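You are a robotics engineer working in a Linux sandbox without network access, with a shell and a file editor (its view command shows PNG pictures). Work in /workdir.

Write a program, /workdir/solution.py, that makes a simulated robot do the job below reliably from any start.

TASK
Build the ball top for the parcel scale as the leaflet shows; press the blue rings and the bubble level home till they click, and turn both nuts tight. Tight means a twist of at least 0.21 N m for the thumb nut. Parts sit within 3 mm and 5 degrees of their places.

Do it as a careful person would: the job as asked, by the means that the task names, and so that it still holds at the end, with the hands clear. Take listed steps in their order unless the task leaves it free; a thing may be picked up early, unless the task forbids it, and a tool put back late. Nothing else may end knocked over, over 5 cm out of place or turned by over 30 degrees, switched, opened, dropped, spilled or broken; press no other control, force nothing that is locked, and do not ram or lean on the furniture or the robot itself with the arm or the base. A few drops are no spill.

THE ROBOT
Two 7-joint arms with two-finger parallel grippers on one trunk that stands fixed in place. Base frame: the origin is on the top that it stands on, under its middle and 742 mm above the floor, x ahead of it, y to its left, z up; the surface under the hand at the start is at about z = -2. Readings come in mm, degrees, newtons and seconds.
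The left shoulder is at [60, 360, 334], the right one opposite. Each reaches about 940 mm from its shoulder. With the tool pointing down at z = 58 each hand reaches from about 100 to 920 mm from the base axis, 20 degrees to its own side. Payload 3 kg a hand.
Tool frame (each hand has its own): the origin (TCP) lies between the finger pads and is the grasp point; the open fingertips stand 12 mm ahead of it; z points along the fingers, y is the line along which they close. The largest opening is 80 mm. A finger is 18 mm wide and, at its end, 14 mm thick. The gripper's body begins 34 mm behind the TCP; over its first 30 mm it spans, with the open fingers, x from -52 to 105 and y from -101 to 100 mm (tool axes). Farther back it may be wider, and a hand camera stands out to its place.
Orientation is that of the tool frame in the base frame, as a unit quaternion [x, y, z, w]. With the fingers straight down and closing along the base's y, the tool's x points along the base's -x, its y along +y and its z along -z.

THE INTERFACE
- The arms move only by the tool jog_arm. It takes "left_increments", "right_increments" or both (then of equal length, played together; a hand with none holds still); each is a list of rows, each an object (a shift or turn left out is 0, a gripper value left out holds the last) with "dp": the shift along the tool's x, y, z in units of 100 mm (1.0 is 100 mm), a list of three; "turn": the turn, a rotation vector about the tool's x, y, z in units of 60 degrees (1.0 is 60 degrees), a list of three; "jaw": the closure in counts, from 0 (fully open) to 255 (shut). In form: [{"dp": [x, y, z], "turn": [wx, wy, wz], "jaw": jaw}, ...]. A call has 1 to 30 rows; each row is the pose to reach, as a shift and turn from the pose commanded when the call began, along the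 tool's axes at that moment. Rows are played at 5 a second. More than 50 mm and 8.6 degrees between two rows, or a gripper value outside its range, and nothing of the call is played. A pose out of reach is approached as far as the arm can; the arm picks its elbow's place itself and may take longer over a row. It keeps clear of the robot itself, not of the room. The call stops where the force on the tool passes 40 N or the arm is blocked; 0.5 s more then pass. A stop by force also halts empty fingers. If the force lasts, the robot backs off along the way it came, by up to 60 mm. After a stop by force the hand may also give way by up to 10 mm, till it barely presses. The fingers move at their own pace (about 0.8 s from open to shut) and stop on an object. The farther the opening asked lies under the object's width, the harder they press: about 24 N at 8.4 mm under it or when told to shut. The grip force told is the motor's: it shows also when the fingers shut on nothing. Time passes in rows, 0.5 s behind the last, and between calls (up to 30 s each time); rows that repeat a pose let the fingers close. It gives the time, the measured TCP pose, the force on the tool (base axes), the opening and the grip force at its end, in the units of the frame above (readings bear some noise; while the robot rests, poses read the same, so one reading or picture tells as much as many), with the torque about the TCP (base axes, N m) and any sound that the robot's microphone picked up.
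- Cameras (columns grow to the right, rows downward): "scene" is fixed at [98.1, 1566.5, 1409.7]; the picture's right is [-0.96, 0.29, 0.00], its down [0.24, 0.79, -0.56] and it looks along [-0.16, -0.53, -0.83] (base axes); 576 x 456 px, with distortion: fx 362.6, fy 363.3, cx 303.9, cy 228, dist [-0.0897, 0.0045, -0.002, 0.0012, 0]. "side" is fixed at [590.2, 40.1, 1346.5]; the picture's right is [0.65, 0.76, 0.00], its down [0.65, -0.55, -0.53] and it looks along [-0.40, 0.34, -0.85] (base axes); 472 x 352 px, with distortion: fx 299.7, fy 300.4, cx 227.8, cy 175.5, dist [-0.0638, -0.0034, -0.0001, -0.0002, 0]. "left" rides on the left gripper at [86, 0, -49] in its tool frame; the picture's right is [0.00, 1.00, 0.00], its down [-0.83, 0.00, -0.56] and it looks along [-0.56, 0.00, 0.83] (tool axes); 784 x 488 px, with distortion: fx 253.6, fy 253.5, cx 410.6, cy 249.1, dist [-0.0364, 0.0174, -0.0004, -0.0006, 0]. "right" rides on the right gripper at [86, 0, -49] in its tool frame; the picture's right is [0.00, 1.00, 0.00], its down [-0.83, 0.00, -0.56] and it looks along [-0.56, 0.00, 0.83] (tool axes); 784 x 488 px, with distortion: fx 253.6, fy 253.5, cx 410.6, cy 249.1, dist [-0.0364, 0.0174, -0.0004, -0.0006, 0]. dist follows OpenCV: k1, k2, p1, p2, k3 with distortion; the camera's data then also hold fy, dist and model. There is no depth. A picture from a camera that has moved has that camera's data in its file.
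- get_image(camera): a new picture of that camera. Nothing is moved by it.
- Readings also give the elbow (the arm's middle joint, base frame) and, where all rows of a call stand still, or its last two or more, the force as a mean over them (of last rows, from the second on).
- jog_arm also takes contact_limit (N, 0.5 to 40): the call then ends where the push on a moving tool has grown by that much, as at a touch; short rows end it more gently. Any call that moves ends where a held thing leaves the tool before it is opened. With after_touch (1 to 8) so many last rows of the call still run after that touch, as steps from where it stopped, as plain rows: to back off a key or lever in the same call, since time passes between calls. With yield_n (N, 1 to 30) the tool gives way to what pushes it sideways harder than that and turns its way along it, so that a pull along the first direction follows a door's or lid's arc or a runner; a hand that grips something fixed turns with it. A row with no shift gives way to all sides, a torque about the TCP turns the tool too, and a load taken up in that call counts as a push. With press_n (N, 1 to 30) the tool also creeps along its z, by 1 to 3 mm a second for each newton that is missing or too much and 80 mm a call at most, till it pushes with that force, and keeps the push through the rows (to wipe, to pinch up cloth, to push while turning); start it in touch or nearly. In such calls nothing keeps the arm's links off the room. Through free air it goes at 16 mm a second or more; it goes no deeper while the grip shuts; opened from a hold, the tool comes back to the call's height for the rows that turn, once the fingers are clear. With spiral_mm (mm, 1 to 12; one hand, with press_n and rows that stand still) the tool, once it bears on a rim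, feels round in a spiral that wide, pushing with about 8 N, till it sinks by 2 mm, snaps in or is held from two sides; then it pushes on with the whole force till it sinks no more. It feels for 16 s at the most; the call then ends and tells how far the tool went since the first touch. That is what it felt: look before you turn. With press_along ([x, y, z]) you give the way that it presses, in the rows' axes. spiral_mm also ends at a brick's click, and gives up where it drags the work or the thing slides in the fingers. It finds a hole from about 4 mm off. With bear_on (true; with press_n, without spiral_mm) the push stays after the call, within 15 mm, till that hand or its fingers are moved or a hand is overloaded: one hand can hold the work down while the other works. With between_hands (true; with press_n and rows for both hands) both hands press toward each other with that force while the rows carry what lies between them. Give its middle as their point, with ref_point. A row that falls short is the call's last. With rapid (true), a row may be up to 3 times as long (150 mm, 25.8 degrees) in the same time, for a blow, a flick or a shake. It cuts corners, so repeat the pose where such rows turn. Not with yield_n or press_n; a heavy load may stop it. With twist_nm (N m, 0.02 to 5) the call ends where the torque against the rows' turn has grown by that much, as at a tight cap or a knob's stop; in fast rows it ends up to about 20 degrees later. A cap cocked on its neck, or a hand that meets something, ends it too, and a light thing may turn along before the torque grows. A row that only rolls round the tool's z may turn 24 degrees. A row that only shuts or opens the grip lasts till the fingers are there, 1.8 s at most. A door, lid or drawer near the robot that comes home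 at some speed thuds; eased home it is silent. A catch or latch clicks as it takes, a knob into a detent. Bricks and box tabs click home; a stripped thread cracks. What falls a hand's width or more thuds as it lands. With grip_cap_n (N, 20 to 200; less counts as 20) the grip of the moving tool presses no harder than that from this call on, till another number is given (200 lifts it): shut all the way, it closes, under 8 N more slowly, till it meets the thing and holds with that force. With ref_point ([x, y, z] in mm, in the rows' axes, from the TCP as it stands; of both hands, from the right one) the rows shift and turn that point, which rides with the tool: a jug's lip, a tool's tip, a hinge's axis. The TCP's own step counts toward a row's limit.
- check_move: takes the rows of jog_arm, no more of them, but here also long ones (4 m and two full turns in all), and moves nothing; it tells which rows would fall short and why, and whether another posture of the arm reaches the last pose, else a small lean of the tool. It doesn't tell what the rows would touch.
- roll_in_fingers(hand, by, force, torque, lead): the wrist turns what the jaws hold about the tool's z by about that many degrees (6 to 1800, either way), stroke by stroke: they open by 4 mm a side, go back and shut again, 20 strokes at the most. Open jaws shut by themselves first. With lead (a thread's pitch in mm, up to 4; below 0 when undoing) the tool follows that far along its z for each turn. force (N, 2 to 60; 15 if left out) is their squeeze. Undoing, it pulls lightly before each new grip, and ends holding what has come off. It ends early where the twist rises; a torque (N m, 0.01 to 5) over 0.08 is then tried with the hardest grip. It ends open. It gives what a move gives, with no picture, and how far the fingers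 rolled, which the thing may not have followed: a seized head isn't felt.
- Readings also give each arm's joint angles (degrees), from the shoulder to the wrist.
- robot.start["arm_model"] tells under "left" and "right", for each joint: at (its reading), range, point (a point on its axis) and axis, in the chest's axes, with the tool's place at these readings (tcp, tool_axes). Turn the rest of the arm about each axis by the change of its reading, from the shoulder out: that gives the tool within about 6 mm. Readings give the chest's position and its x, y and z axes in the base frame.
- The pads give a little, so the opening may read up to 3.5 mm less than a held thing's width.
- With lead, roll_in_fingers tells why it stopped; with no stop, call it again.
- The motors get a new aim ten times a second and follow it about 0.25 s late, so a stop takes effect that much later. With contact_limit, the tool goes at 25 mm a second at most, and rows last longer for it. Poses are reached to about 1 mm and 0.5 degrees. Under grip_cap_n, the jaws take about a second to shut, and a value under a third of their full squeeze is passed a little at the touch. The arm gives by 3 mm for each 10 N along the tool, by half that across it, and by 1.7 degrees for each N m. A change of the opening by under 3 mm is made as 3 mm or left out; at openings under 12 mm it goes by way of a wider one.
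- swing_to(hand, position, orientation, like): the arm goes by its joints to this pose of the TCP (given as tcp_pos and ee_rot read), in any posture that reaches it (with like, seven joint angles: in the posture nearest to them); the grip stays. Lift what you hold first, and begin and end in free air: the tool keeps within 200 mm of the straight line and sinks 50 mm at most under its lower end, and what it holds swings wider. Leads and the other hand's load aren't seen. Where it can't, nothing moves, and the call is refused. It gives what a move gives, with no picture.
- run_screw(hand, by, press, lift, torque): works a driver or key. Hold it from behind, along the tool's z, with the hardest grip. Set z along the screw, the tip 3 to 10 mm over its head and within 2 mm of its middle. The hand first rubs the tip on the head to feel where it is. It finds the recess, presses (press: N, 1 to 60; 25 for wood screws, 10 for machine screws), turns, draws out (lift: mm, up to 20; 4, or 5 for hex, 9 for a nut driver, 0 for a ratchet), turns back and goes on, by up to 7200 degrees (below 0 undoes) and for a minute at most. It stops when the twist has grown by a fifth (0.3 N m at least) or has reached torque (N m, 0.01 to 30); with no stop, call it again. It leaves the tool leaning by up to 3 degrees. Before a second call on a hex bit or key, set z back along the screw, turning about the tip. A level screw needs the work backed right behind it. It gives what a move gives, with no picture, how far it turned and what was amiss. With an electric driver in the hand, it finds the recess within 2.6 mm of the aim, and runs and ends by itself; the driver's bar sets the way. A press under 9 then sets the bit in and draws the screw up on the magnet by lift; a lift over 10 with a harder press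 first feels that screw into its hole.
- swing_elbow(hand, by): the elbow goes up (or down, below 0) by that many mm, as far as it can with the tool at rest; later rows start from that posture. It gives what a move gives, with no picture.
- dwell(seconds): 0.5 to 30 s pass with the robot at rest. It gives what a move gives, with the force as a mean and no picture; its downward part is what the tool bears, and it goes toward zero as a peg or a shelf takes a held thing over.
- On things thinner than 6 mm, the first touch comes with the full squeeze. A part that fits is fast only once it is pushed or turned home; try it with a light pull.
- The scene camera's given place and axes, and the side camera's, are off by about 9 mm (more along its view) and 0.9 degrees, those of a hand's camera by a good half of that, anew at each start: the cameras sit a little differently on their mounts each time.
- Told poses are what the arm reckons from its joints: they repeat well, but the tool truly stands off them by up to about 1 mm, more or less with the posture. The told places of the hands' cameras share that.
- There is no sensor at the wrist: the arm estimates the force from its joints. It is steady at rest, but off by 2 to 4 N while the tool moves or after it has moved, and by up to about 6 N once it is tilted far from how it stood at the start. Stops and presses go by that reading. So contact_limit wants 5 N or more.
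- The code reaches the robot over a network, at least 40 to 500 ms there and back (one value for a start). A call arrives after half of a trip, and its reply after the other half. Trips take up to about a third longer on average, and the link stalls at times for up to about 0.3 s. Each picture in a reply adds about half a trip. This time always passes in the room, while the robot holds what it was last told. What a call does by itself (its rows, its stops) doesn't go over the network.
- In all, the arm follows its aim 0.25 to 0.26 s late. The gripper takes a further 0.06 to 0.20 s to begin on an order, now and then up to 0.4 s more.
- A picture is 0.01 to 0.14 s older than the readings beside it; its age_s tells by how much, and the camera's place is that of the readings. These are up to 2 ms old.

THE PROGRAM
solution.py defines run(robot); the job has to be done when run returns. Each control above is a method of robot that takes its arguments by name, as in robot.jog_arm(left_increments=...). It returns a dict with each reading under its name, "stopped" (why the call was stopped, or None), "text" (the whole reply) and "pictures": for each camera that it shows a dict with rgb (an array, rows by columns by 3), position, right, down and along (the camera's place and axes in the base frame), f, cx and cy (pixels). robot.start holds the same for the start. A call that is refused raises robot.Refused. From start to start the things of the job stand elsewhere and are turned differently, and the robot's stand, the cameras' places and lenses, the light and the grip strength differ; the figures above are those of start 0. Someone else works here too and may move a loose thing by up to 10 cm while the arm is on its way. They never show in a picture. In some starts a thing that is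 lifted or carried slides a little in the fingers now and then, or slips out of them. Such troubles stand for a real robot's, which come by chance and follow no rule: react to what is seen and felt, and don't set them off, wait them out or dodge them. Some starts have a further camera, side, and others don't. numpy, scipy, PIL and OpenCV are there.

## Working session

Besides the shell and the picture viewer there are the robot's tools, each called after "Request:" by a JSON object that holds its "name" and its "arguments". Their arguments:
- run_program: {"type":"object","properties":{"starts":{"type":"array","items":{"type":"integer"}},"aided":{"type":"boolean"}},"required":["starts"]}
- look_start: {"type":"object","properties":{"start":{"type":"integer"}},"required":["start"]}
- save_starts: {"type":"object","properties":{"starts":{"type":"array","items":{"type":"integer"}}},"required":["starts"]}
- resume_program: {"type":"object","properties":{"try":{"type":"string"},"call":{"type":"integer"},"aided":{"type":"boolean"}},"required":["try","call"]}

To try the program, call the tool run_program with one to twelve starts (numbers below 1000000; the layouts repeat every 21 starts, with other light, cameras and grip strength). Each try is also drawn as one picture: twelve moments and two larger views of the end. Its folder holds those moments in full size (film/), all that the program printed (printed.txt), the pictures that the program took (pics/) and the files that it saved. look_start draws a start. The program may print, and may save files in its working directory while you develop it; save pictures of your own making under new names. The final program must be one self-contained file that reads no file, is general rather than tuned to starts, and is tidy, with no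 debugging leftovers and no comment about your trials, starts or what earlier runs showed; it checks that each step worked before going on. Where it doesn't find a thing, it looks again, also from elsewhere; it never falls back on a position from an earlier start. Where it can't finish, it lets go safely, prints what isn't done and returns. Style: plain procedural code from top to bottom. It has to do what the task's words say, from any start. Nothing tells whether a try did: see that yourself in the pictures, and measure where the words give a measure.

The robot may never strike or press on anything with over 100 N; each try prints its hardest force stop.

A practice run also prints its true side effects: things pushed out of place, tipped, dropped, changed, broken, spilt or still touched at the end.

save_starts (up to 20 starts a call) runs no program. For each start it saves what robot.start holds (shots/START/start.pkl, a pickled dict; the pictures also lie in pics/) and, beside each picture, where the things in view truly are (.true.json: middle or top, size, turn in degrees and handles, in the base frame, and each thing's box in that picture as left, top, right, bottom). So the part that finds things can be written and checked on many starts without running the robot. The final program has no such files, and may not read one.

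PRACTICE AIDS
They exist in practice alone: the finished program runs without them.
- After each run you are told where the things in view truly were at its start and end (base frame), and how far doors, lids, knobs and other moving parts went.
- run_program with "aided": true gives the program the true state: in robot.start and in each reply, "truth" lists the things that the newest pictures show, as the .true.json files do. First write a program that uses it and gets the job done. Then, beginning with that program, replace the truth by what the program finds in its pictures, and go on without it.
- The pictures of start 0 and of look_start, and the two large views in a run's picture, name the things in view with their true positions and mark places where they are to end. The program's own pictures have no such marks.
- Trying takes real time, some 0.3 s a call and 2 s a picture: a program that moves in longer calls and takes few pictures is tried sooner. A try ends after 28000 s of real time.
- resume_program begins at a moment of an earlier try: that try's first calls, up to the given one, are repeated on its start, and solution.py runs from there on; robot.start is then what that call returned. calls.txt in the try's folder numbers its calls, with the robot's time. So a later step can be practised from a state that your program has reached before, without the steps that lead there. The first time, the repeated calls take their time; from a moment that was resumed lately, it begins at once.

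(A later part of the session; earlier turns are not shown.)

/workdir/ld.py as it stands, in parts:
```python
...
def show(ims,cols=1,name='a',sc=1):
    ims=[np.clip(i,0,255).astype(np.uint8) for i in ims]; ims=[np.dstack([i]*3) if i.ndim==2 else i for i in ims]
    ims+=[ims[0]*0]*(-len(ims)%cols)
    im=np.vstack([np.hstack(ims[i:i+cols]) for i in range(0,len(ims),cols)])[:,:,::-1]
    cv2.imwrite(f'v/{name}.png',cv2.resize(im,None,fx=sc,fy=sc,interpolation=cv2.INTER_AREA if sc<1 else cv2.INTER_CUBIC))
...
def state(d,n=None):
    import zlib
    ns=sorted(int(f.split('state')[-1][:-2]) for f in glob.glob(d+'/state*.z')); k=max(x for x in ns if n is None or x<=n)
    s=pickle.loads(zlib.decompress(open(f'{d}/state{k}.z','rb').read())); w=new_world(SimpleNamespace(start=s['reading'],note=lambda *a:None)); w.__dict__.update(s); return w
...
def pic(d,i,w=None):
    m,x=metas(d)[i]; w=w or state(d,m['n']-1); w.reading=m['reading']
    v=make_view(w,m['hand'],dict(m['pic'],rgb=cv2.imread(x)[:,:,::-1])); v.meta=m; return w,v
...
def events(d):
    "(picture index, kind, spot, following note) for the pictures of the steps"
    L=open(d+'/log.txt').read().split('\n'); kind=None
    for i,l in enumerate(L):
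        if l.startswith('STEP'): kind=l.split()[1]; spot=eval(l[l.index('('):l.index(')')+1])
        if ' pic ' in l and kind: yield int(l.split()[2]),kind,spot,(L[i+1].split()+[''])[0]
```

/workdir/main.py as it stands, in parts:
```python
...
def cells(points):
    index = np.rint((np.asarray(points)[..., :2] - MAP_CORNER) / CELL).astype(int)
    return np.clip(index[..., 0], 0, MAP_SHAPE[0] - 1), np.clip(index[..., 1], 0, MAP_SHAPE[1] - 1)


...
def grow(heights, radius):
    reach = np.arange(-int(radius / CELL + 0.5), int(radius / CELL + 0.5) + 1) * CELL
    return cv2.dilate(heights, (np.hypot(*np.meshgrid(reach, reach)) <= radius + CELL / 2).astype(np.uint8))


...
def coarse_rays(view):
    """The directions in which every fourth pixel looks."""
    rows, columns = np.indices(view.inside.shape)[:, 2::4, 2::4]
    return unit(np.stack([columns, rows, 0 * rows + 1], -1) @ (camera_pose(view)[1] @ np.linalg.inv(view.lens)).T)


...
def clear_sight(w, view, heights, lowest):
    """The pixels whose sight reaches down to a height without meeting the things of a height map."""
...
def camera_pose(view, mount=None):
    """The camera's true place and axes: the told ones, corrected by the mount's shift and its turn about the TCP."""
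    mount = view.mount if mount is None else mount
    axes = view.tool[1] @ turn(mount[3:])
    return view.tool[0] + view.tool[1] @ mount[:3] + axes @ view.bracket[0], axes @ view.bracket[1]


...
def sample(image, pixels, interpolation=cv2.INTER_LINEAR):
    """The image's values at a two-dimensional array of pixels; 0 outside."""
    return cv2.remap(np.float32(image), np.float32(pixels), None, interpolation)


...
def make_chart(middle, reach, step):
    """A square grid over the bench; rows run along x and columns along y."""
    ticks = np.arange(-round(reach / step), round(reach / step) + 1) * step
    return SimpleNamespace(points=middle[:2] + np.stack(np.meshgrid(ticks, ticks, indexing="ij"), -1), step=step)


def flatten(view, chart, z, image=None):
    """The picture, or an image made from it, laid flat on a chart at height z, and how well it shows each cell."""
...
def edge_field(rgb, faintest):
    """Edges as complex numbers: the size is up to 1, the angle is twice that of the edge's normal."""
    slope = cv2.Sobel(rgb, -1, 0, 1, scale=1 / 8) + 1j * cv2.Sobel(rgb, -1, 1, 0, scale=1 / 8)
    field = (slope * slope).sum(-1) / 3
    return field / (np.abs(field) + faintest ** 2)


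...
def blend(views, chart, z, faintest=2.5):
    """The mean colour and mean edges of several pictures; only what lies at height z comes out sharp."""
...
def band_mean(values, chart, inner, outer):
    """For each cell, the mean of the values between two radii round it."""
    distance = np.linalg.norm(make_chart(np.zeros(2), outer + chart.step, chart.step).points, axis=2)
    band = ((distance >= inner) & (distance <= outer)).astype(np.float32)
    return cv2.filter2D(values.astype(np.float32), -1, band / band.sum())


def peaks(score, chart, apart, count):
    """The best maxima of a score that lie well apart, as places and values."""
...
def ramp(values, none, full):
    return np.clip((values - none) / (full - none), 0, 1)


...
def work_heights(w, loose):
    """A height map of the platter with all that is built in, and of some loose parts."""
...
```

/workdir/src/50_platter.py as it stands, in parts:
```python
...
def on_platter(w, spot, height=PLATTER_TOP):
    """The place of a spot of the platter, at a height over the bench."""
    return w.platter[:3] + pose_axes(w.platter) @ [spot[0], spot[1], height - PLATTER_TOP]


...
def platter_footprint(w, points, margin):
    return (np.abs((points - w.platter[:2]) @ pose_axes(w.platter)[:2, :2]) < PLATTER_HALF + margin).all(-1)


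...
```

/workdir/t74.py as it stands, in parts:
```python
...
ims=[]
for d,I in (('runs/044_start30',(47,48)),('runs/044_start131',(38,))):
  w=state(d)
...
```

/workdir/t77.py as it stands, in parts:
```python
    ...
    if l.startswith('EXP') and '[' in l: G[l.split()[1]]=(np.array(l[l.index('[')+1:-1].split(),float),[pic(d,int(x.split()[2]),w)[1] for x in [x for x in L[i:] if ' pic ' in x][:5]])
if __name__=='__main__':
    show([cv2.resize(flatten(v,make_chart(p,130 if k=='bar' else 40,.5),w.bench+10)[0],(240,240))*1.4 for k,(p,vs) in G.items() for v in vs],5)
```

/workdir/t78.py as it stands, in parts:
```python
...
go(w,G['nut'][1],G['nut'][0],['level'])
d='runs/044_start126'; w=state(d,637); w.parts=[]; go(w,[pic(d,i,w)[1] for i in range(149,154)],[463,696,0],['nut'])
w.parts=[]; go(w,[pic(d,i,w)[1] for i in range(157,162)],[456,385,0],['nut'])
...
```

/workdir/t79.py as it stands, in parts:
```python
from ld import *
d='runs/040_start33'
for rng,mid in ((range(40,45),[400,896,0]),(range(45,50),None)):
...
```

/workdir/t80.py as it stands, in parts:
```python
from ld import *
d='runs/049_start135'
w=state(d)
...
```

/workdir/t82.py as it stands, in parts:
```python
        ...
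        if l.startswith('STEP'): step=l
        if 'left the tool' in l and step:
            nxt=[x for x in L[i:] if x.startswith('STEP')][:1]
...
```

```bash
cd /workdir && cat src/20_planning.py; sed -n 1,280p src/40_camera.py
```

```text
# ---------------------------------------------------------------- clearance and planning

def cells(points):
    index = np.rint((np.asarray(points)[..., :2] - MAP_CORNER) / CELL).astype(int)
    return np.clip(index[..., 0], 0, MAP_SHAPE[0] - 1), np.clip(index[..., 1], 0, MAP_SHAPE[1] - 1)


def map_points():
    return MAP_CORNER + CELL * np.stack(np.indices(MAP_SHAPE), -1)


def grow(heights, radius):
    reach = np.arange(-int(radius / CELL + 0.5), int(radius / CELL + 0.5) + 1) * CELL
    return cv2.dilate(heights, (np.hypot(*np.meshgrid(reach, reach)) <= radius + CELL / 2).astype(np.uint8))


def set_obstacles(w, heights):
    """Keeps a height map, grown by each of the margins for the hand, and for the arm's slim and thick links."""
    heights = heights.astype(np.float32)
    w.hand_maps = [grow(heights, margin) for margin in MARGINS]
    w.arm_map = np.maximum(grow(heights, 40) + 62, [grow(heights, radius) + 35 for radius in (55, 66)])


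def hand_outline(opening):
    """Points on the underside and the flanks of the hand, in the tool frame."""
    finger = [(0, 12), (7, 12), (14, 12), (14, 0), (15, -10), (21, -22), (28, -34)]
    camera = [(42, -76), (57, -70), (72, -54), (80, -47), (89, -41), (99, -56), (110, -72)]
    points = [(x, s * (opening / 2 + y), z) for s in (1, -1) for x in (-9, 0, 9) for y, z in finger]
    points += [(x, y, -34) for x in (-16, -5, 5, 16) for y in np.linspace(-90, 90, 17)]
    points += [(x, y, -52) for x in (-22, 22) for y in np.linspace(-92, 92, 25)]
    points += [(x, y, z) for x in (-13, -4, 4, 13) for y in (-101, 101) for z in (-50, -90)]
    points += [(x, y, -90) for x in (-26, 26) for y in (-90, -65, -40, 40, 65, 90)]
    points += [(x, y, z) for y in (-13, -4, 4, 13) for x, z in camera]
    points += [(x, y, -40) for x in (-28, -40, -51) for y in (-15, -5, 5, 15)]
    return np.array(points, float)


def intrusions(w, places, axes, outline, below):
    """For each margin and each tool pose, how many points of the outline come nearer than that to a thing.

    The share below of each margin also counts downward.
    """
    points = places[:, None] + outline @ axes.transpose(0, 2, 1)
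    index, height = cells(points), points[..., 2] - w.bench
    return np.array([(height - below * margin <= grown[index]).sum(1) for margin, grown in zip(MARGINS, w.hand_maps)])


def hand_room(w, places, axes, outline, below=0.7):
    """For each tool pose, how many of the margins the outline keeps from all things; 0 is a collision."""
    return (intrusions(w, places, axes, outline, below) == 0).sum(0)


def sphere_gap(centres, radii, others, other_radii):
    square = (centres ** 2).sum(-1)[..., None] + (others ** 2).sum(-1)[..., None, :]
    distance = np.sqrt(np.maximum(square - 2 * centres @ np.swapaxes(others, -1, -2), 0))
    return (distance - radii[:, None] - other_radii).min((-1, -2))


def arm_gap(w, hand, joints, other_joints, margin=SWING_MARGIN):
    """For each posture, the least gap from the arm to the room and, beyond the margin, to the robot's other parts."""
    centres, radii = arm_spheres(hand, *link_frames(hand, joints)), SPHERES[:, 4]
    other = arm_spheres(OTHER[hand], *link_frames(OTHER[hand], other_joints))[0]
    wrist, palm = FIRST_WRIST_SPHERE, FIRST_HAND_SPHERE
    links, thick = centres[:, 10:palm + 1], np.int8(radii[10:palm + 1] > 55)
    return np.min([sphere_gap(centres[:, wrist:], radii[wrist:], centres[:, :10], radii[:10]) - margin,
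                   sphere_gap(centres[:, palm:], radii[palm:], centres[:, 10:19], radii[10:19]),
                   sphere_gap(centres[:, 10:], radii[10:], FIXED_SPHERES[:, :3], FIXED_SPHERES[:, 3]) - margin,
                   sphere_gap(centres[:, 10:], radii[10:], other, radii) - margin,
                   (links[..., 2] - w.bench - w.arm_map[(thick, *cells(links))]).min(1)], 0)


def joints_of(w, hand):
    return np.array(w.reading[hand + "_joint angles"], float)


def pose_of(w, hand):
    return np.array(w.reading[hand + "_tcp_pos"], float), Rotation.from_quat(w.reading[hand + "_ee_rot"]).as_matrix()


def rest_posture(w, hand):
    """The hand drawn in high over its own shoulder; it is turned inward only on purpose, or for want of room.

    A hand that holds something stays put.
    """
    if len(w.load[hand]):
        return joints_of(w, hand)
    inmost = 0 if w.wall and w.wall[1] - w.wall[0] @ shoulder(hand)[:2] > 450 else 60
    bearing = w.rest_inward or np.clip(-SIDE[hand] * heading(pose_of(w, hand)[0] - shoulder(hand)), -90, inmost)
    return np.array([bearing, -45.0, 0.0, 105.0, 0.0, 120.0, 0.0])


def find_postures(w, hand, places, axes, seeds=14):
    """Clear postures for tool poses; gives the index of each one's pose, and its joints."""
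    index = np.repeat(np.arange(len(places)), seeds)
    start = EASY_POSTURE + w.random.uniform(-1, 1, (len(index), 7)) * [0, 40, 90, 30, 160, 40, 0]
    start[::seeds] = EASY_POSTURE
    start[:, 0] = -SIDE[hand] * heading((places[index] - shoulder(hand)).T) - start[:, 2]
    roll = start[:, 0] + start[:, 2] - start[:, 4] + SIDE[hand] * heading(-axes[index, :, 0].T)
    start[:, 6] = (roll + 225) % 360 - 225
    start[1::seeds] = joints_of(w, hand)
    joints, good = solve_joints(hand, start, places[index], axes[index], 45, ease=0.3)
    good &= arm_gap(w, hand, joints, rest_posture(w, OTHER[hand]), JOG_MARGIN) > 2
    return index[good], joints[good]


def rate_postures(w, hand, low, retreat=(), stay=0.0):
    """The postures after the tool has gone through the retreat, and how awkward each is; infinite if barred.

    The longer the stay, the worse is a tightly folded arm, since jogging lets it drift to its joints' ends.
    """
    (origins, frames), resting = link_frames(hand, low), rest_posture(w, OTHER[hand])
    high, gap, good = low, np.inf, np.ones(len(low), bool)
    for shift in retreat:
        gap = np.minimum(gap, arm_gap(w, hand, high, resting, JOG_MARGIN))
        high, reached = solve_joints(hand, high, origins[:, 6] + shift, frames[:, 6], 4)
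        good &= reached
    gap = np.minimum(gap, arm_gap(w, hand, high, resting))
    spare = np.minimum(np.minimum(low, high) - JOINT_RANGE[0], JOINT_RANGE[1] - np.maximum(low, high))
    bend = np.minimum(low, high)[:, 3]
    good &= (gap > 2) & (spare.min(1) > 2) & (bend > 36) & (np.abs(high - low).max(1) < 50)
    for posture in w.dead_ends[hand]:
        good &= np.abs(high - posture).max(1) > 25
    folded = np.clip(low[:, 3] - 163, 0, None) / 2 + np.clip(np.abs(low[:, 4]) - 60, 0, None) / 16
    cost = (np.clip(1 - spare / [20, 20, 20, 8, 20, 12, 25], 0, 1).sum(1) + np.clip(1 - gap / 30, 0, 1)
            + stay * folded + np.clip((55 - bend) / 20, 0, 1) + np.abs(high - low).max(1) / 100
            + np.abs(high[:, [2, 4]]).sum(1) / 120 + np.abs(high - joints_of(w, hand)).max(1) / 300)
    return high, np.where(good, cost, np.inf)


def retreats(w, rise, roundabout):
    """Ways out from a pose, each as its cost, how high it goes straight up and where it then ends."""
    yield 0, rise, rise * UP
    for factor, off_wall in product((2, 3.5), (0, 30)) if roundabout else ():
        yield factor - 1 + off_wall / 100, factor * rise, np.append(-off_wall * w.wall[0], factor * rise)
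    for aside in circle(rise * UP, 80, 8)[:, 0] if roundabout else ():
        yield 6, rise / 2, aside


def guard_depth(places, axes, opening):
    """For each tool pose, how far the hand reaches into the zone that the robot keeps free round its bases."""
    x, y, z = (places[:, None] + hand_outline(opening) @ np.swapaxes(axes, -1, -2)).T
    return GUARD_RADIUS - np.where(z < GUARD_TOP, np.hypot(x - BASE[0], np.abs(y) - BASE[1]), np.inf).min(0)


def cramp(w, places, axes, opening):
    """For each tool pose, what the lack of room round the hand costs; after dead ends the bases get a wider berth."""
    fingers, palm = np.split(hand_outline(opening), [FINGER_POINTS])
    counts = np.vstack([intrusions(w, places, axes, fingers, 0), intrusions(w, places, axes, palm, 0.3)])
    depth = guard_depth(places, axes, opening) + 2 * min(sum(map(len, w.dead_ends.values())), 3)
    guard = COLLISION * (depth > 0) + 1.5 * np.maximum(depth + 2, 0)
    return (FINGER_CRAMP + PALM_CRAMP) @ ((counts > 0) + counts / 100) + guard


def best_pose(w, hand, places, axes, costs, opening, rise, roundabout=False, unwound=0.0):
    """The cheapest of some tool poses that has room for the hand, a posture for the arm and a way out; or None.

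    With unwound, postures are preferred from which the wrist can go on turning clockwise.
    """
    costs, best = costs + cramp(w, places, axes, opening), None
    order = np.argsort(costs)[:np.sum(costs < COLLISION)]
    order = order[np.linalg.norm(places[order] - 207 * axes[order, :, 2] - shoulder(hand) - 334 * UP, axis=1) < 815]
    for batch in (order[k:k + 36] for k in range(0, min(len(order), 360), 36)):
        if best and best.cost < costs[batch[0]] + 0.5:
            break
        index, low = find_postures(w, hand, places[batch], axes[batch])
        index = batch[index]
        for extra, lift, out in retreats(w, rise, roundabout) if len(index) else ():
            if best and best.cost < costs[index].min() + extra + 0.5:
                break
            upward, onward = np.linspace(0, lift * UP, int(3 + lift / 40))[1:], np.linspace(lift * UP, out, 5)[1:]
            retreat = np.vstack([upward, onward]) if extra else upward
            high, cost = rate_postures(w, hand, low, retreat, 0.4 if roundabout else 1 + unwound)
            cost += costs[index] + extra + unwound * (JOINT_RANGE[1, 6] - SIDE[hand] * high[:, 6]) / 100
            cost += 4 * cramp(w, places[index] + out, axes[index], opening)
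            for shift in onward if extra else ():
                cost[cramp(w, places[index] + shift, axes[index], opening) > 14] = np.inf
            if cost.min() < (best.cost if best else np.inf):
                k = index[cost.argmin()]
                best = SimpleNamespace(hand=hand, index=k, place=places[k], axes=axes[k], opening=opening,
                                       joints=high[cost.argmin()], lift=lift, out=out, cost=cost.min())
    return best


def way_cost(w, hand, stops, outline, ends):
    """The cost of swinging through some postures on a way between two ends; infinite if something is in the way."""
    sweeps = np.abs(np.diff(stops, axis=0)).max(1)
    legs = [ends] + [np.linspace(a, b, int(sweep) + 3) for a, b, sweep in zip(stops, stops[1:], sweeps)]
    joints = np.vstack(legs)
    origins, frames = link_frames(hand, joints)
    room = hand_room(w, origins[:, 6], frames[:, 6], outline)
    at_ends = np.abs(joints[:, None] - ends).max(2) < 8
    if not room[1] or (room < np.where(at_ends, np.minimum(room[:2], 3), 4).min(1)).any():
        return np.inf
    gap, heights = arm_gap(w, hand, joints, joints_of(w, OTHER[hand])), origins[:, 6, 2]
    if gap.min() < min(10, *gap[:2] - 1) or heights.max() > max(600, *heights[:2]) + 50:
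        return np.inf
    for track in np.split(origins[:, 6], np.cumsum([len(leg) for leg in legs]))[1:-1]:
        astray = np.linalg.norm(track - np.linspace(track[0], track[-1], len(track)), axis=1).max()
        if astray > 180 or track[:, 2].min() < track[[0, -1], 2].min() - 40:
            return np.inf
    return sweeps.sum() / 100 + 0.5 * len(stops) + heights.max() / 100 + 2 * np.mean(room < 5)


def search_way(w, hand, ends, outline):
    """Grows trees of clear swings from both ends till they meet; gives the postures to swing through, or None."""
    def clear(first, second):
        return np.isfinite(way_cost(w, hand, np.array([first, second]), outline, ends))

    trees, paths = [[ends[:1]], [ends[1:]]], [None, None]
    for count in range(1200):
        target = ends[0] + w.random.random(7) * (ends[1] - ends[0])
        target[1:6] += w.random.random() * (EASY_POSTURE - target)[1:6]
        target = np.clip(target + w.random.normal(0, 25, 7), JOINT_RANGE[0] + 5, JOINT_RANGE[1] - 5)
        for side in (count % 2, 1 - count % 2):
            path = min(trees[side], key=lambda branch: np.linalg.norm(branch[-1] - target))
            for stop in np.linspace(path[-1], target, int(np.abs(target - path[-1]).max() / 15) + 2)[1:]:
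                if not clear(path[-1], stop):
                    break
                path = np.vstack([path, stop])
                trees[side].append(path)
            target, paths[side] = path[-1], path
        if np.allclose(paths[0][-1], paths[1][-1]):
            way, kept = np.vstack([paths[0][:-1], paths[1][::-1]]), [0]
            while kept[-1] < len(way) - 1:
                onward = range(len(way) - 1, kept[-1], -1)
                kept.append(next((k for k in onward if clear(way[kept[-1]], way[k])), onward[-1]))
            return way[kept[1:]]
    return None


def find_way(w, hand, goal, outline, detour=False):
    """Postures to swing through to reach the goal: straight, over raised poses or by a detour; or None."""
    ends = np.array([joints_of(w, hand), goal])
    if not detour and np.isfinite(way_cost(w, hand, ends, outline, ends)):
        return ends[1:]
    between = np.array([ends[0], ends.mean(0), ends[1]])
    origins, frames = link_frames(hand, between)
    ways, raised = [], [between]
    for rise in (35, 80, 160, 260):
        lifted = solve_joints(hand, raised[-1], origins[:, 6] + rise * UP, frames[:, 6], 12)[0]
        raised.append(lifted)
        ways += [lifted[pick] for pick in ([0], [1], [2], [0, 2], [0, 1, 2]) if not detour]
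    for spread in (0, 8, 16, 30):
        for _ in range(50 if spread else 0):
            lifted = raised[w.random.integers(1, len(raised))].copy()
            lifted[1, 1:6] += w.random.random() * (EASY_POSTURE - lifted[1])[1:6]
            lifted[1] = np.clip(lifted[1] + w.random.normal(0, spread, 7), JOINT_RANGE[0] + 5, JOINT_RANGE[1] - 5)
            ways.append(lifted[[w.random.random() < 0.5, True, w.random.random() < 0.5]])
        costs = [way_cost(w, hand, np.vstack([ends[:1], way, ends[1:]]), outline, ends) for way in ways]
        if np.isfinite(costs).any():
            return np.vstack([ways[int(np.argmin(costs))], ends[1:]])
    return search_way(w, hand, ends, outline)


# ---------------------------------------------------------------- cameras

def take_picture(w, hand):
    return make_view(w, hand, w.robot.get_image(camera=hand)["pictures"][hand])


def told_camera(picture):
    axes = np.array([picture["right"], picture["down"], picture["along"]]).T
    return np.array(picture["position"], float), Rotation.from_matrix(axes).as_matrix()


def told_bracket(w, hand):
    """The camera's place and axes in the tool frame, as the robot tells them."""
    (place, axes), (tcp, tool) = told_camera(w.reading["pictures"][hand]), pose_of(w, hand)
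    return (place - tcp) @ tool, tool.T @ axes


def make_view(w, hand, picture):
    """An undistorted, colour-balanced picture with its camera's data."""
    (place, axes), (offset, slant) = told_camera(picture), w.bracket[hand]
    lens = np.array([[picture["f"], 0, picture["cx"]], [0, picture.get("fy", picture["f"]), picture["cy"]], [0, 0, 1]])
    view = SimpleNamespace(hand=hand, tool=(place - axes @ slant.T @ offset, axes @ slant.T), bracket=(offset, slant),
                           mount=w.mount[hand], lens=lens, joints=joints_of(w, hand),
                           opening=w.reading[hand + "_opening"])
    rgb = np.asarray(picture["rgb"])[..., :3].astype(np.float32)
    source = cv2.initUndistortRectifyMap(lens, np.array(picture.get("dist", np.zeros(5)), float), None, lens,
                                         rgb.shape[1::-1], cv2.CV_32FC2)[0]
    rgb = sample(cv2.GaussianBlur(rgb, (0, 0), 0.7), source, cv2.INTER_CUBIC)
    inside = sample(np.ones(rgb.shape[:2]), source, cv2.INTER_NEAREST)
    view.inside = cv2.erode(np.uint8(inside), np.ones((7, 7)), borderValue=0)
    mask_robot(view)
    view.clear = clear_sight(w, view, w.tall, 50)
    seen = rgb[::4, ::4][view.clear[::4, ::4] >= min(view.clear.mean() > 0.05, 1)] + 1
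    bright = seen[seen.sum(1) >= np.median(seen.sum(1))]
    cast = np.median(bright / bright.mean(1, keepdims=True), 0)
    view.rgb = np.float16(np.maximum(rgb, 0) * np.float32(135 / np.median(bright) / cast))
    return view


def coarse_rays(view):
    """The directions in which every fourth pixel looks."""
    rows, columns = np.indices(view.inside.shape)[:, 2::4, 2::4]
    return unit(np.stack([columns, rows, 0 * rows + 1], -1) @ (camera_pose(view)[1] @ np.linalg.inv(view.lens)).T)


def without(mask, hidden):
    return mask * (cv2.resize(hidden.astype(np.float32), mask.shape[::-1]) == 0)


def mask_robot(view):
    """Marks the pixels that the fingers, the palm and the arm cover."""
    slack, view.uncovered = 1.5 if view.mount.any() else 7.0, view.inside.copy()
    blocks = [[(17 + slack, y, z) for y in (-110, 110) for z in (-33 + slack, -50)]]
    for side in (1, -1):
        for section in ([(1, 14, 12), (1, 15, -11)], [(6, 15, -9), (10, 29, -34)]):
            blocks.append([(x, side * (view.opening / 2 + y), z + slack) for x in (-10, 10)
                           for inner, outer, z in section for y in (inner - slack, outer + slack)])
    for block in blocks:
        corners = project(view, view.tool[0] + np.array(block) @ view.tool[1].T)
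        cv2.fillConvexPoly(view.uncovered, cv2.convexHull(np.rint(corners).astype(np.int32)), 0)
    spheres = arm_spheres(view.hand, *link_frames(view.hand, view.joints))[0] - camera_pose(view)[0]
    grazing = np.sqrt(np.maximum((spheres ** 2).sum(1) - (SPHERES[:, 4] + 8) ** 2, 0))
    view.uncovered = without(view.uncovered, (coarse_rays(view) @ spheres.T > grazing)[..., :FIRST_WRIST_SPHERE].any(2))


def clear_sight(w, view, heights, lowest):
    """The pixels whose sight reaches down to a height without meeting the things of a height map."""
    eye, rays = camera_pose(view)[0], coarse_rays(view)
    run, hidden = rays[..., :2] / np.maximum(-rays[..., 2:], 0.05), rays[..., 2] > -0.1
    for height in np.arange(lowest, min(eye[2] - w.bench, heights.max()), 10):
        hidden |= heights[cells(eye[:2] + run * (eye[2] - w.bench - height))] > height
    return without(view.uncovered, hidden)


def camera_pose(view, mount=None):
    """The camera's true place and axes: the told ones, corrected by the mount's shift and its turn about the TCP."""
    mount = view.mount if mount is None else mount
    axes = view.tool[1] @ turn(mount[3:])
    return view.tool[0] + view.tool[1] @ mount[:3] + axes @ view.bracket[0], axes @ view.bracket[1]


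def project(view, points, mount=None):
    place, axes = camera_pose(view, mount)
    rays = (points - place) @ axes @ view.lens.T
    return rays[..., :2] / np.maximum(rays[..., 2:], 1e-3)


def sample(image, pixels, interpolation=cv2.INTER_LINEAR):
    """The image's values at a two-dimensional array of pixels; 0 outside."""
    return cv2.remap(np.float32(image), np.float32(pixels), None, interpolation)


def warp(image, matrix, size):
    return cv2.warpPerspective(np.float32(image), matrix, size, flags=cv2.WARP_INVERSE_MAP | cv2.INTER_LINEAR)


def make_chart(middle, reach, step):
    """A square grid over the bench; rows run along x and columns along y."""
    ticks = np.arange(-round(reach / step), round(reach / step) + 1) * step
    return SimpleNamespace(points=middle[:2] + np.stack(np.meshgrid(ticks, ticks, indexing="ij"), -1), step=step)


def flatten(view, chart, z, image=None):
    """The picture, or an image made from it, laid flat on a chart at height z, and how well it shows each cell."""
    place, axes = camera_pose(view)
    corner = np.append(chart.points[0, 0], z) - place
    matrix = view.lens @ axes.T @ np.array([[0, chart.step, 0], [chart.step, 0, 0], corner]).T
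    layers = view.rgb if image is None else image, view.clear
    rgb, clear = (warp(layer, matrix, chart.points.shape[:2]) for layer in layers)
    ticks = np.arange(len(rgb)) * chart.step
    square = (corner[0] + ticks)[:, None] ** 2 + (corner[1] + ticks) ** 2 + corner[2] ** 2
    return rgb, (cv2.erode(clear, np.ones((3, 3))) > 0.99) * ((300 * corner[2] / square) ** 2).astype(np.float32)


def edge_field(rgb, faintest):
    """Edges as complex numbers: the size is up to 1, the angle is twice that of the edge's normal."""
    slope = cv2.Sobel(rgb, -1, 0, 1, scale=1 / 8) + 1j * cv2.Sobel(rgb, -1, 1, 0, scale=1 / 8)
    field = (slope * slope).sum(-1) / 3
    return field / (np.abs(field) + faintest ** 2)


def as_planes(numbers):
    return np.stack([numbers.real, numbers.imag], -1).astype(np.float32)


def blend(views, chart, z, faintest=2.5):
    """The mean colour and mean edges of several pictures; only what lies at height z comes out sharp."""
    colour = edges = 0
    total = 1e-6
    for view in views:
        rgb, weight = flatten(view, chart, z)
        colour, total = colour + rgb * weight[..., None], total + weight
        edges = edges + edge_field(rgb, faintest) * weight
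    return colour / total[..., None], edges / total, total


def circle_score(edges, chart, radius):
    """For each cell, how much of a circle round it runs along edges, up to 1."""
    offsets = make_chart(np.zeros(2), radius + 2 * chart.step, chart.step).points @ [1, 1j]
    band = np.exp(-((np.abs(offsets) - radius) / (0.8 * chart.step)) ** 2)
    kernel = band / band.sum() * np.exp(2j * np.angle(offsets))
    return cv2.filter2D(edges.real.copy(), -1, kernel.real) + cv2.filter2D(edges.imag.copy(), -1, kernel.imag)


def band_mean(values, chart, inner, outer):
    """For each cell, the mean of the values between two radii round it."""
    distance = np.linalg.norm(make_chart(np.zeros(2), outer + chart.step, chart.step).points, axis=2)
    band = ((distance >= inner) & (distance <= outer)).astype(np.float32)
    return cv2.filter2D(values.astype(np.float32), -1, band / band.sum())


def peaks(score, chart, apart, count):
    """The best maxima of a score that lie well apart, as places and values."""
    score, points, places, values = score.copy(), chart.points[:len(score), :len(score)], [], []
    for _ in range(count):
        best = np.unravel_index(score.argmax(), score.shape)
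        window = tuple(slice(max(k - int(apart / chart.step), 0), k + int(apart / chart.step) + 1) for k in best)
        places.append(points[window][score[window] >= score[best] - 0.03].mean(0))
        values.append(score[best])
        score[window] = -1
    return np.array(places), np.array(values)


def circle(middle, radius, count=40):
    """Points on a level circle, each with its tangent."""
    angle = np.arange(count) * 2 * np.pi / count
    cos, sin = np.cos(angle), np.sin(angle)
    return np.stack([middle + radius * np.c_[cos, sin, 0 * cos], np.c_[-sin, cos, 0 * cos]], 1)


def line(start, end, count):
    """Points on a straight edge, each with its tangent."""
    points = np.linspace(start, end, 2 * count + 1)[1::2]
    return np.stack([points, np.broadcast_to(unit(np.subtract(end, start)), points.shape)], 1)


def rectangle(half, z, counts):
    corners = np.c_[np.multiply(half, [(1, 1), (-1, 1), (-1, -1), (1, -1)]), np.full(4, z)]
    return np.vstack([line(corners[i - 1], corners[i], counts[1 - i % 2]) for i in range(4)])


def facing(contour, eye):
    """How squarely the upright wall at each point of a level contour faces the eye; below 0 it faces away."""
    return (unit(eye - contour[:, 0]) * np.cross(contour[:, 1], UP)).sum(1)


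def pose_axes(pose):
    """The axes of a thing's pose (x, y, z, yaw, tilt)."""
    return turn([0, 0, pose[3]]) @ turn([0, pose[4], 0])


def placed(contour, pose):
    return contour @ pose_axes(pose).T + [pose[:3], np.zeros(3)]


def eye_of(view, pose):
    """Where the camera is in a thing's own frame."""
    return (camera_pose(view)[0] - pose[:3]) @ pose_axes(pose)


def find_edges(view, contour, reach):
    """For each point of a contour, the nearest clear edge across it: its pixel, its normal and a weight."""
    pixels = project(view, contour[:, 0])
    along = unit(project(view, contour[:, 0] + 0.1 * contour[:, 1]) - pixels)
    across, steps = along[:, ::-1] * [-1, 1], np.arange(-reach - 1, reach + 1.1, 0.5)
    probes = pixels[:, None] + steps[:, None] * across[:, None]
    rgb = np.float32(view.rgb)
    profile = sum(sample(rgb, probes + k * along[:, None], cv2.INTER_CUBIC) for k in (-1, 0, 1)) / 3
    slope = np.sqrt(((profile[:, 2:] - profile[:, :-2]) ** 2).mean(2))
    before, here, after, steps = slope[:, :-2], slope[:, 1:-1], slope[:, 2:], steps[2:-2]
    best = np.argmax(here * np.exp(-0.5 * (steps / reach) ** 2) * (here >= before) * (here >= after), 1)
    before, here, after = (a[np.arange(len(best)), best] for a in (before, here, after))
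    offset = steps[best] + 0.25 * np.clip((before - after) / (before - 2 * here + after - 1e-6), -1, 1)
    seen = sample(view.clear, probes).min(1) > 0.99
    weight = seen * (here >= np.maximum(before, after)) * np.clip((here - 1.2) / 4, 0, 1)
    return SimpleNamespace(pixels=pixels + offset[:, None] * across, across=across, weight=weight, seen=seen,
                           offset=offset, reach=reach)


def misfit(view, points, edges, mount=None):
    """How far the points lie off their edges, in pixels, with the far ones played down."""
    off, scale = ((project(view, points, mount) - edges.pixels) * edges.across).sum(1), max(edges.reach / 6, 0.4)
    return edges.weight * scale * np.sign(off) * np.sqrt(np.log1p((off / scale) ** 2))


def fit_pose(views, contour_of, pose, spread, reaches, calibrate=False):
    """Fits a thing's pose, known to about spread, to the edges in pictures; with calibrate, their mount's turn too.

    Gives the pose and the share of the thing's contour that then lies on edges.
    """
    mount, start = views[0].mount, np.concatenate([pose, np.zeros(3 * calibrate)])
    guess = np.concatenate([pose, mount[3:]])[:len(start)]
    spread = np.concatenate([spread, [MOUNT_TURN] * 3])[:len(start)]

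    def errors(x):
        tried = np.concatenate([mount[:3], x[5:]]) if calibrate else None
        return np.concatenate([misfit(view, placed(contour, x)[:, 0], found, tried)
                               for view, contour, found in zip(views, contours, edges)] + [2 * (x - start) / spread])

    for reach in reaches:
        contours = [contour_of(eye_of(view, guess)) for view in views]
        edges = [find_edges(view, placed(contour, guess), reach) for view, contour in zip(views, contours)]
        guess = least_squares(errors, guess, max_nfev=20).x
        if calibrate:
            mount[3:] = guess[5:]
    edges = [find_edges(view, placed(contour, guess), 2) for view, contour in zip(views, contours)]
    met = sum(((found.weight > 0.1) & (np.abs(found.offset) < 1)).sum() for found in edges)
    return guess[:5], met / max(sum(found.seen.sum() for found in edges), 0.2 * len(contours[0]))


def best_shift(views, contour_of, pose, shifts, spread):
    """The pose, of those shifted so, whose contour runs best along the pictures' edges, and how well it does."""
    score = -0.05 * np.log1p(((shifts / spread) ** 2).sum(1))
    for view in views:
        points, tangents = placed(contour_of(eye_of(view, pose)), pose).transpose(1, 0, 2)
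        along = unit(project(view, points + 0.1 * tangents) - project(view, points)) @ [1j, 1]
        edges = as_planes(edge_field(np.float32(view.rgb), 3.0) * view.clear)
        met = [(sample(edges, project(view, points + batch[:, None])) * as_planes(-along ** 2)).sum(2).mean(1)
               for batch in np.array_split(shifts, len(shifts) // 3000 + 1)]
        score += np.concatenate(met) / len(views)
    return np.concatenate([pose[:3] + shifts[score.argmax()], pose[3:]]), score.max()


def shift_grid(*reaches, step=0.5):
    return np.stack(np.meshgrid(*(np.arange(-r, r + step / 2, step) for r in reaches)), -1).reshape(-1, 3)


def measure_mount(views):
    """Finds the camera's shift on its mount from the dark blocks of the wide open fingers."""
    blocks = np.vstack([line(*np.multiply(edge, (1, side, 1)), 7) for edge in BLOCK_EDGES for side in (1, -1)])
    rgb = np.median([view.rgb for view in views[::len(views) // 12 + 1]], 0)
    steady = SimpleNamespace(**{**vars(views[0]), "tool": (np.zeros(3), np.eye(3)), "clear": views[0].inside})
    steady.rgb, shifts = np.clip(rgb, 45, 80), shift_grid(12, 12, 22, step=1) @ steady.bracket[1].T
    pose = best_shift([steady], lambda eye: blocks, np.zeros(5), shifts, 20)[0]
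    steady.rgb = rgb
    steady.mount[:3] -= fit_pose([steady], lambda eye: blocks, pose, (9, 9, 9, 0.01, 0.01), (4, 2, 2))[0][:3]
    for view in views:
        mask_robot(view)
```

```bash
cd /workdir; cat src/55_room.py | sed -n 105,170p; cat > t83.py <<'E'
from ld import *
def sets(d):
    L=open(d+'/log.txt').read().split('\n'); i0=[i for i,l in enumerate(L) if l.startswith('saved')][0]
    sv=[int(x.split()[2]) for x in L[:i0] if ' pic ' in x]; out=[]
    for i,l in enumerate(L):
        if 'left the tool' in l:
            p=np.array(l[l.index('[')+1:l.index(']')].split(),float); out.append((int(l.split()[0]),p,[int(x.split()[2]) for x in L[i:] if ' pic ' in x][:5]))
    return sv,out
def busy(w,views,chart,z,parts):
    work=grow(work_heights(w,parts).astype(np.float32),3); tot=1e-3; e=0;c=0
    for v in views:
        v=SimpleNamespace(**{**vars(v),'clear':v.clear*clear_sight(w,v,work,1)})
        rgb,wt=flatten(v,chart,z); e=e+np.abs(edge_field(rgb,4))*wt; tot=tot+wt; c=c+rgb*wt[...,None]
    return e/tot,c/tot[...,None]
if __name__=='__main__':
  ims=[]
  for d in ['049_start135','049_start133','044_start126','040_start33','040_start23','044_start131']:
    d='runs/'+d; sv,out=sets(d); w0=state(d,min(int(f.split('state')[-1][:-2]) for f in glob.glob(d+'/state*.z')))
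    V=[v for v in (pic(d,i,w0)[1] for i in sv) if camera_pose(v)[0][2]<450]
    for n,p,ids in out[-1:]:
        w=state(d,n); ch=make_chart(p,200,1.25); vs=[pic(d,i,w)[1] for i in ids]
        r,rc=busy(w0,V,ch,w.bench+8,w0.parts); e,c=busy(w,vs,ch,w.bench+8,w.parts)
        nov=np.maximum(e-1.3*cv2.dilate(r,np.ones((3,3))),0)
        dc=np.abs(c-rc).max(2)
        ims+=[cv2.resize(x,(240,240)) for x in (rc*1.3,c*1.3,r*255,e*255,nov*400,dc*4)]
  show(ims,6)
E
python t83.py
```

```text
        view.clear = clear_sight(w, view, w.tall, 50)
    w.wall = find_wall(w, views, points)
    w.room[map_points() @ w.wall[0] > w.wall[1]] = WALL_HEIGHT


def find_platter(w):
    """Looks over the bench from close to each shoulder till the platter shows; gives that picture."""
    for hand in SIDE:
        park(w, OTHER[hand])
        for height, distance, slant in ((HIGH_SURVEY, 400, 12), (470, 520, 22), (470, 300, 0)):
            for bearing in np.array([0, -40, 40]) * SIDE[hand]:
                spot = shoulder(hand) + turn([0, 0, bearing]) @ [distance, 0, 0]
                view = look_at(w, hand, spot, height, bearing, slant)
                w.platter = view and spot_platter(w, view)
                if w.platter is not None:
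                    return view
    return None


def look_round(w, hand, spots, height):
    views = []
    for x, y, yaw, slant in spots:
        spot = w.platter[:3] + turn([0, 0, w.ahead]) @ [x, y, 0]
        if np.linalg.norm(spot - shoulder(hand)) > 130:
            views.append(look_at(w, hand, spot, height, w.ahead + yaw, slant))
    return [view for view in views if view]


def look_closely(w):
    """Pictures of all the bench round the platter, and into the gaps beside the leaflet."""
    views = look_round(w, w.main, LOW_SPOTS, LOW_SURVEY)
    for side in (-1, 1):
        views += look_round(w, w.main, np.array(GAP_SPOTS) * [1, side, side, 1], LOW_SURVEY + 70)
    return views


def measure_room(w, views):
    measure_mount(views)
    w.platter = fit_platter(w, views, w.platter, (20, 20, 20, 20, 0.001), calibrate=True)[0]
    w.bench = w.platter[2] - PLATTER_TOP
    map_room(w, views)


def survey(w):
    """Finds the platter, the bench's height, the camera's mount and what is in the way; gives the closer pictures."""
    set_obstacles(w, np.full(MAP_SHAPE, TALLEST_THING))
    for hand in SIDE:
        measure_mount([make_view(w, hand, w.reading["pictures"][hand])])
    for hand in SIDE:
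        shift_by(w, hand, max(TALLEST_THING + 50 - w.aim[hand][0][2], 0) * UP)
        park(w, hand)
    first = find_platter(w)
    if not first:
        raise Unfinished("the platter wasn't found")
    w.main, askew = first.hand, 45 + 15 * SIDE[first.hand]
    w.ahead = (w.platter[3] + askew) % 90 - askew
    behind = (map_points() - w.platter[:2]) @ turn([0, 0, w.ahead])[:2, 0] > 270
    set_obstacles(w, np.where(behind, WALL_HEIGHT, TALLEST_THING))
    high = [first] + look_round(w, w.main, HIGH_SPOTS, HIGH_SURVEY)
    measure_room(w, high)
    set_obstacles(w, np.maximum(grow(w.room, 15) + 15, 120))
    low = look_closely(w)
    measure_room(w, high + low)
    return low
```

View /workdir/v/a.png

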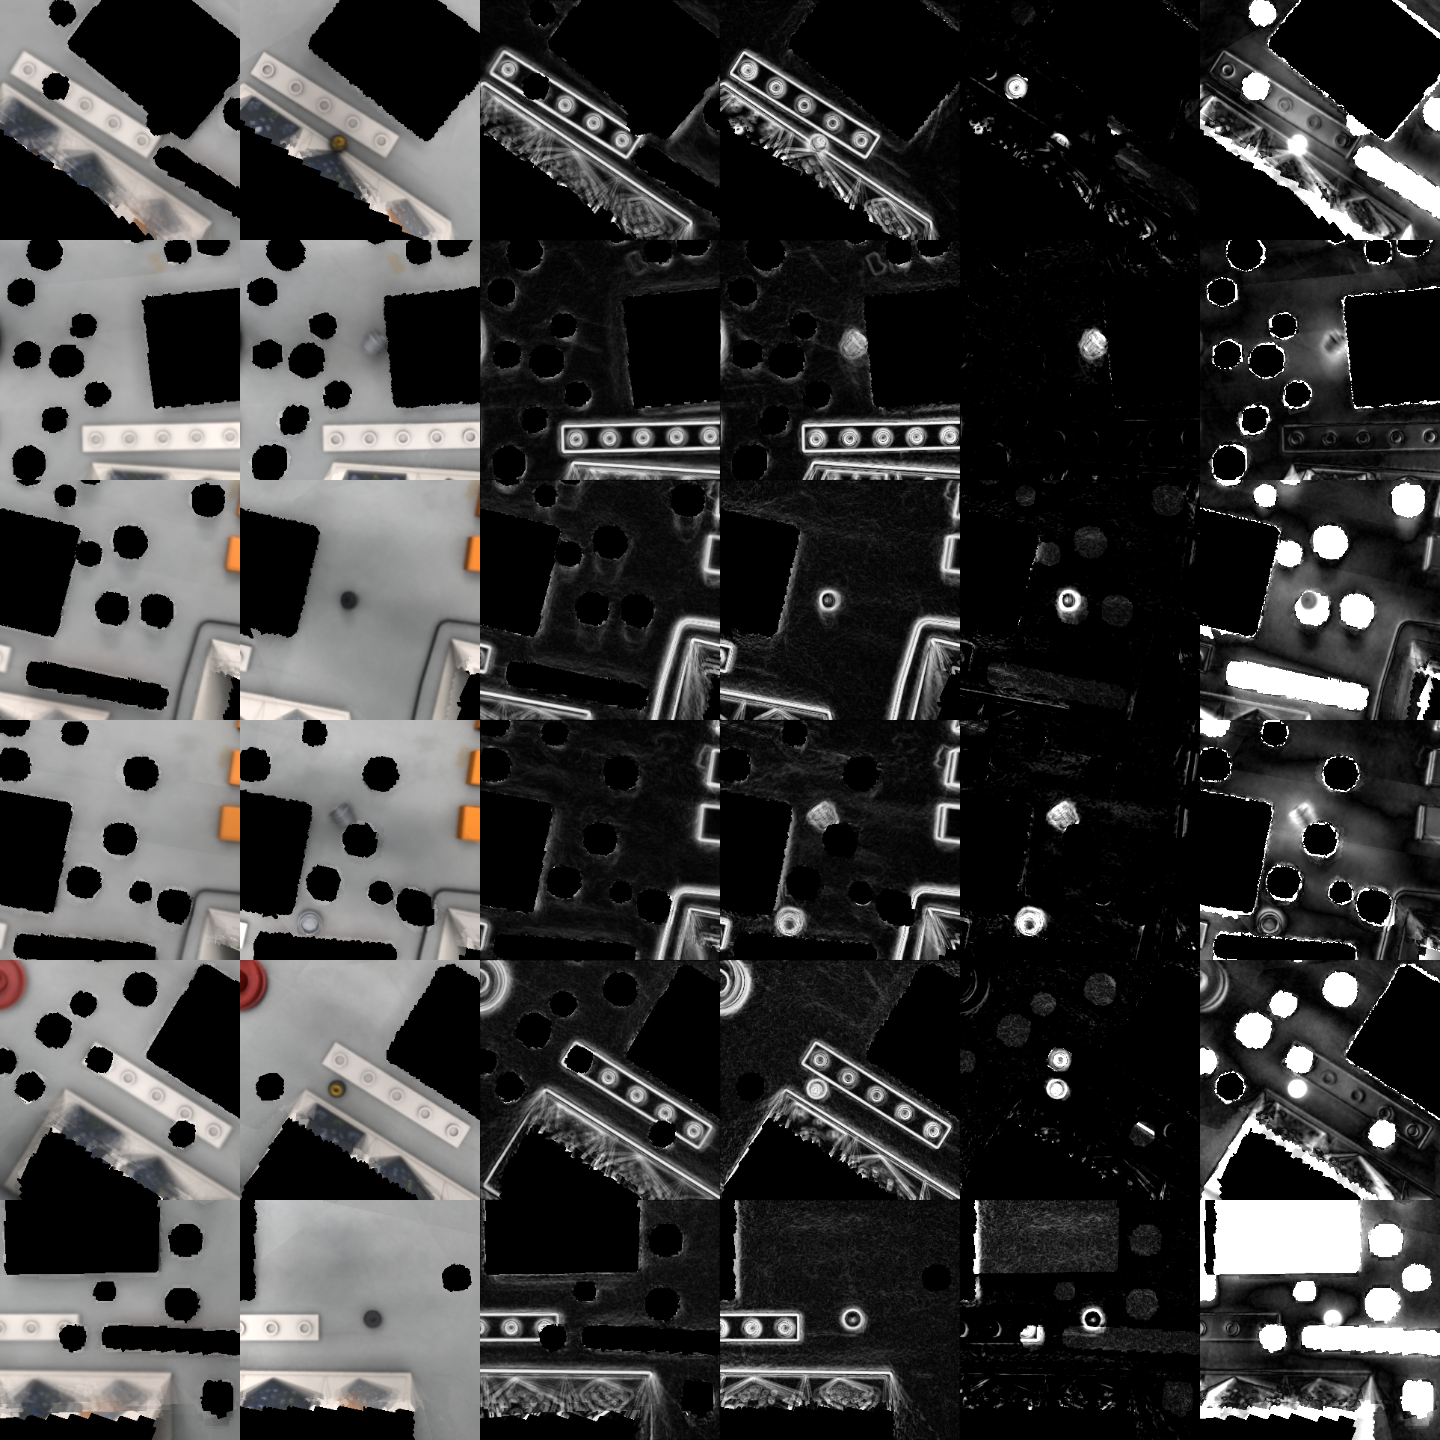

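```bash
cd /workdir && sed -n 1,30p src/50_platter.py; cat > t84.py <<'E'
from t83 import *
def masked(w, view, heights, lowest):
    return SimpleNamespace(**{**vars(view), "clear": view.clear * clear_sight(w, view, heights, lowest)})
def note_backdrop(w, views):
    chart, work = make_chart(w.platter, 800, 2), grow(work_heights(w, w.parts), 3)
    colour, _, seen = blend([masked(w, view, work, 1) for view in views], chart, w.bench + 3)
    w.backdrop = chart.points[0, 0], cv2.inpaint(np.uint8(colour.clip(0, 255)), np.uint8(seen < 0.02), 3, cv2.INPAINT_TELEA)
def change_view(w, view):
    eye, rays, work = camera_pose(view)[0], cv2.resize(coarse_rays(view), view.clear.shape[::-1]), work_heights(w, w.parts)
    run = rays[..., :2] / np.maximum(-rays[..., 2:], 0.05)
    low, high = (eye[:2] + run * (eye[2] - w.bench - z) for z in (3, PLATTER_TOP))
    bench = masked(w, view, work, 1).clear * (w.room[cells(low)] < 25)
    top = masked(w, view, work, PLATTER_TOP + 1).clear * platter_footprint(w, high, -2)
    bare = sample(w.backdrop[1], (low - w.backdrop[0])[..., ::-1] / 2)
    bare[top > 0] = np.median(view.rgb[top > 0], 0) if top.any() else 0
    clear = bench | top
    ratio = np.uint8(np.clip(128 + 100 * np.log((view.rgb + 10) / (bare + 10)) * clear[..., None], 0, 255))
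    change = np.float32(ratio) - cv2.medianBlur(ratio, 81)
    holes = np.any([np.linalg.norm(high - on_platter(w, spot)[:2], axis=2) < 18 for spot in CUP_HOLES + [LEVEL_HOLE]], 0)
    change = np.maximum(change.max(2), -change.min(2) * ~holes)
    return SimpleNamespace(**{**vars(view), "clear": clear, "rgb": cv2.morphologyEx(ramp(change, 10, 28), cv2.MORPH_CLOSE, np.ones((5, 5)))})
def change_score(views, chart, z, radius):
    layers = [flatten(view, chart, z) for view in views]
    change, total = sum(image * weight for image, weight in layers), sum(weight for _, weight in layers)
    floor = 0.1 * band_mean(total, chart, 0, 60) + 0.01
    inner, outer = (band_mean(change, chart, *band) / (band_mean(total, chart, *band) + floor) for band in ((0, radius), (radius + 2, radius + 8)))
    return inner - outer, change/(total+floor)
if __name__=='__main__':
  ims=[]
  for d,R,k in [('049_start135',13,-1),('049_start133',19,-1),('044_start126',13,-1),('040_start33',19,-1),('040_start23',13,-1),('044_start131',18,0)]:
    d='runs/'+d; sv,out=sets(d); w0=state(d,min(int(f.split('state')[-1][:-2]) for f in glob.glob(d+'/state*.z')))
    V=[v for v in (pic(d,i,w0)[1] for i in sv) if camera_pose(v)[0][2]<450]; t=time.time(); note_backdrop(w0,V); print(time.time()-t); pickle.dump(w0.backdrop,open(d+'/backdrop.pkl','wb'))
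    for n,p,ids in [out[k]]:
        w=state(d,n); w.backdrop=w0.backdrop; ch=make_chart(p,280,1.25); vs=[pic(d,i,w)[1] for i in ids]
        t=time.time(); cs=[change_view(w,v) for v in vs]; s,m=change_score(cs,ch,w.bench+R*.8,R); s2,m2=change_score(cs,ch,w.bench+30+R*.8,R);  print(time.time()-t,np.c_[peaks(s,ch,30,3)].round(2).tolist(),np.c_[peaks(s2*platter_footprint(w,ch.points,0),ch,30,1)].round(2).tolist())
        ims+=[cv2.resize(np.float32(x),(300,240)) for x in (vs[0].rgb*1.3,(cs[0].rgb*200+50)*cs[0].clear,(cs[3].rgb*200+50)*cs[3].clear,m*255,s*300)]
  show(ims,5)
E
python t84.py
```

```text
# ---------------------------------------------------------------- the platter

def on_platter(w, spot, height=PLATTER_TOP):
    """The place of a spot of the platter, at a height over the bench."""
    return w.platter[:3] + pose_axes(w.platter) @ [spot[0], spot[1], height - PLATTER_TOP]


def seat_pose(w, kind, spot):
    return np.array([*on_platter(w, spot, KINDS[kind].seat), w.platter[3], 0])


def platter_footprint(w, points, margin):
    return (np.abs((points - w.platter[:2]) @ pose_axes(w.platter)[:2, :2]) < PLATTER_HALF + margin).all(-1)


def platter_contour(w, eye):
    """The edges of the platter and of what is built into it that show from the eye, in its own frame.

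    An edge of its top is left out where the side below it shows as a mere sliver.
    """
    top, foot = (rectangle(PLATTER_HALF, z, (40, 40)) for z in (0, -PLATTER_TOP))
    pieces = [top[np.abs(facing(top, eye) - 0.1) > 0.1], foot[facing(foot, eye) > 0.1][::3]]
    for spot in set(CUP_HOLES + [LEVEL_HOLE]) - {part.spot for part in w.built}:
        pieces.append(circle((*spot, 0), LEVEL_HOLE_RADIUS if spot == LEVEL_HOLE else CUP_HOLE_RADIUS, 30))
    uppermost = {part.spot: part.kind for part in w.built if part.kind != "ball"}
    things = [(kind, np.array([*spot, KINDS[kind].seat - PLATTER_TOP, 0, 0])) for spot, kind in uppermost.items()]
    for kind, pose in things:
        own = part_contour(kind, eye - pose[:3])
1.0971779823303223
1.3723254203796387 [[412.11, 136.73, 0.5], [811.85, 557.45, 0.47], [378.72, 378.34, 0.47]] [[603.77, 526.03, 0.36]]
1.0446102619171143
1.4280288219451904 [[62.19, -3.08, 0.52], [548.25, -81.35, 0.49], [437.71, -254.39, 0.49]] [[236.21, 239.78, 0.16]]
1.0542786121368408
1.442331075668335 [[412.23, 961.14, 0.64], [469.7, 976.2, 0.51], [459.21, 679.02, 0.47]] [[467.57, 565.94, 0.46]]
1.098358154296875
1.4341034889221191 [[387.79, 1150.74, 0.53], [532.3, 812.36, 0.46], [319.83, 1175.25, 0.42]] [[483.6, 625.23, 0.19]]
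1.0825672149658203
1.4152650833129883 [[251.91, 39.52, 0.5], [761.4, 462.72, 0.45], [541.43, 58.54, 0.45]] [[414.98, 441.52, 0.51]]
0.9838535785675049
1.4014172554016113 [[441.3, -205.04, 0.55], [434.93, -31.66, 0.52], [319.5, -204.46, 0.47]] [[321.2, 63.07, 0.36]]
```

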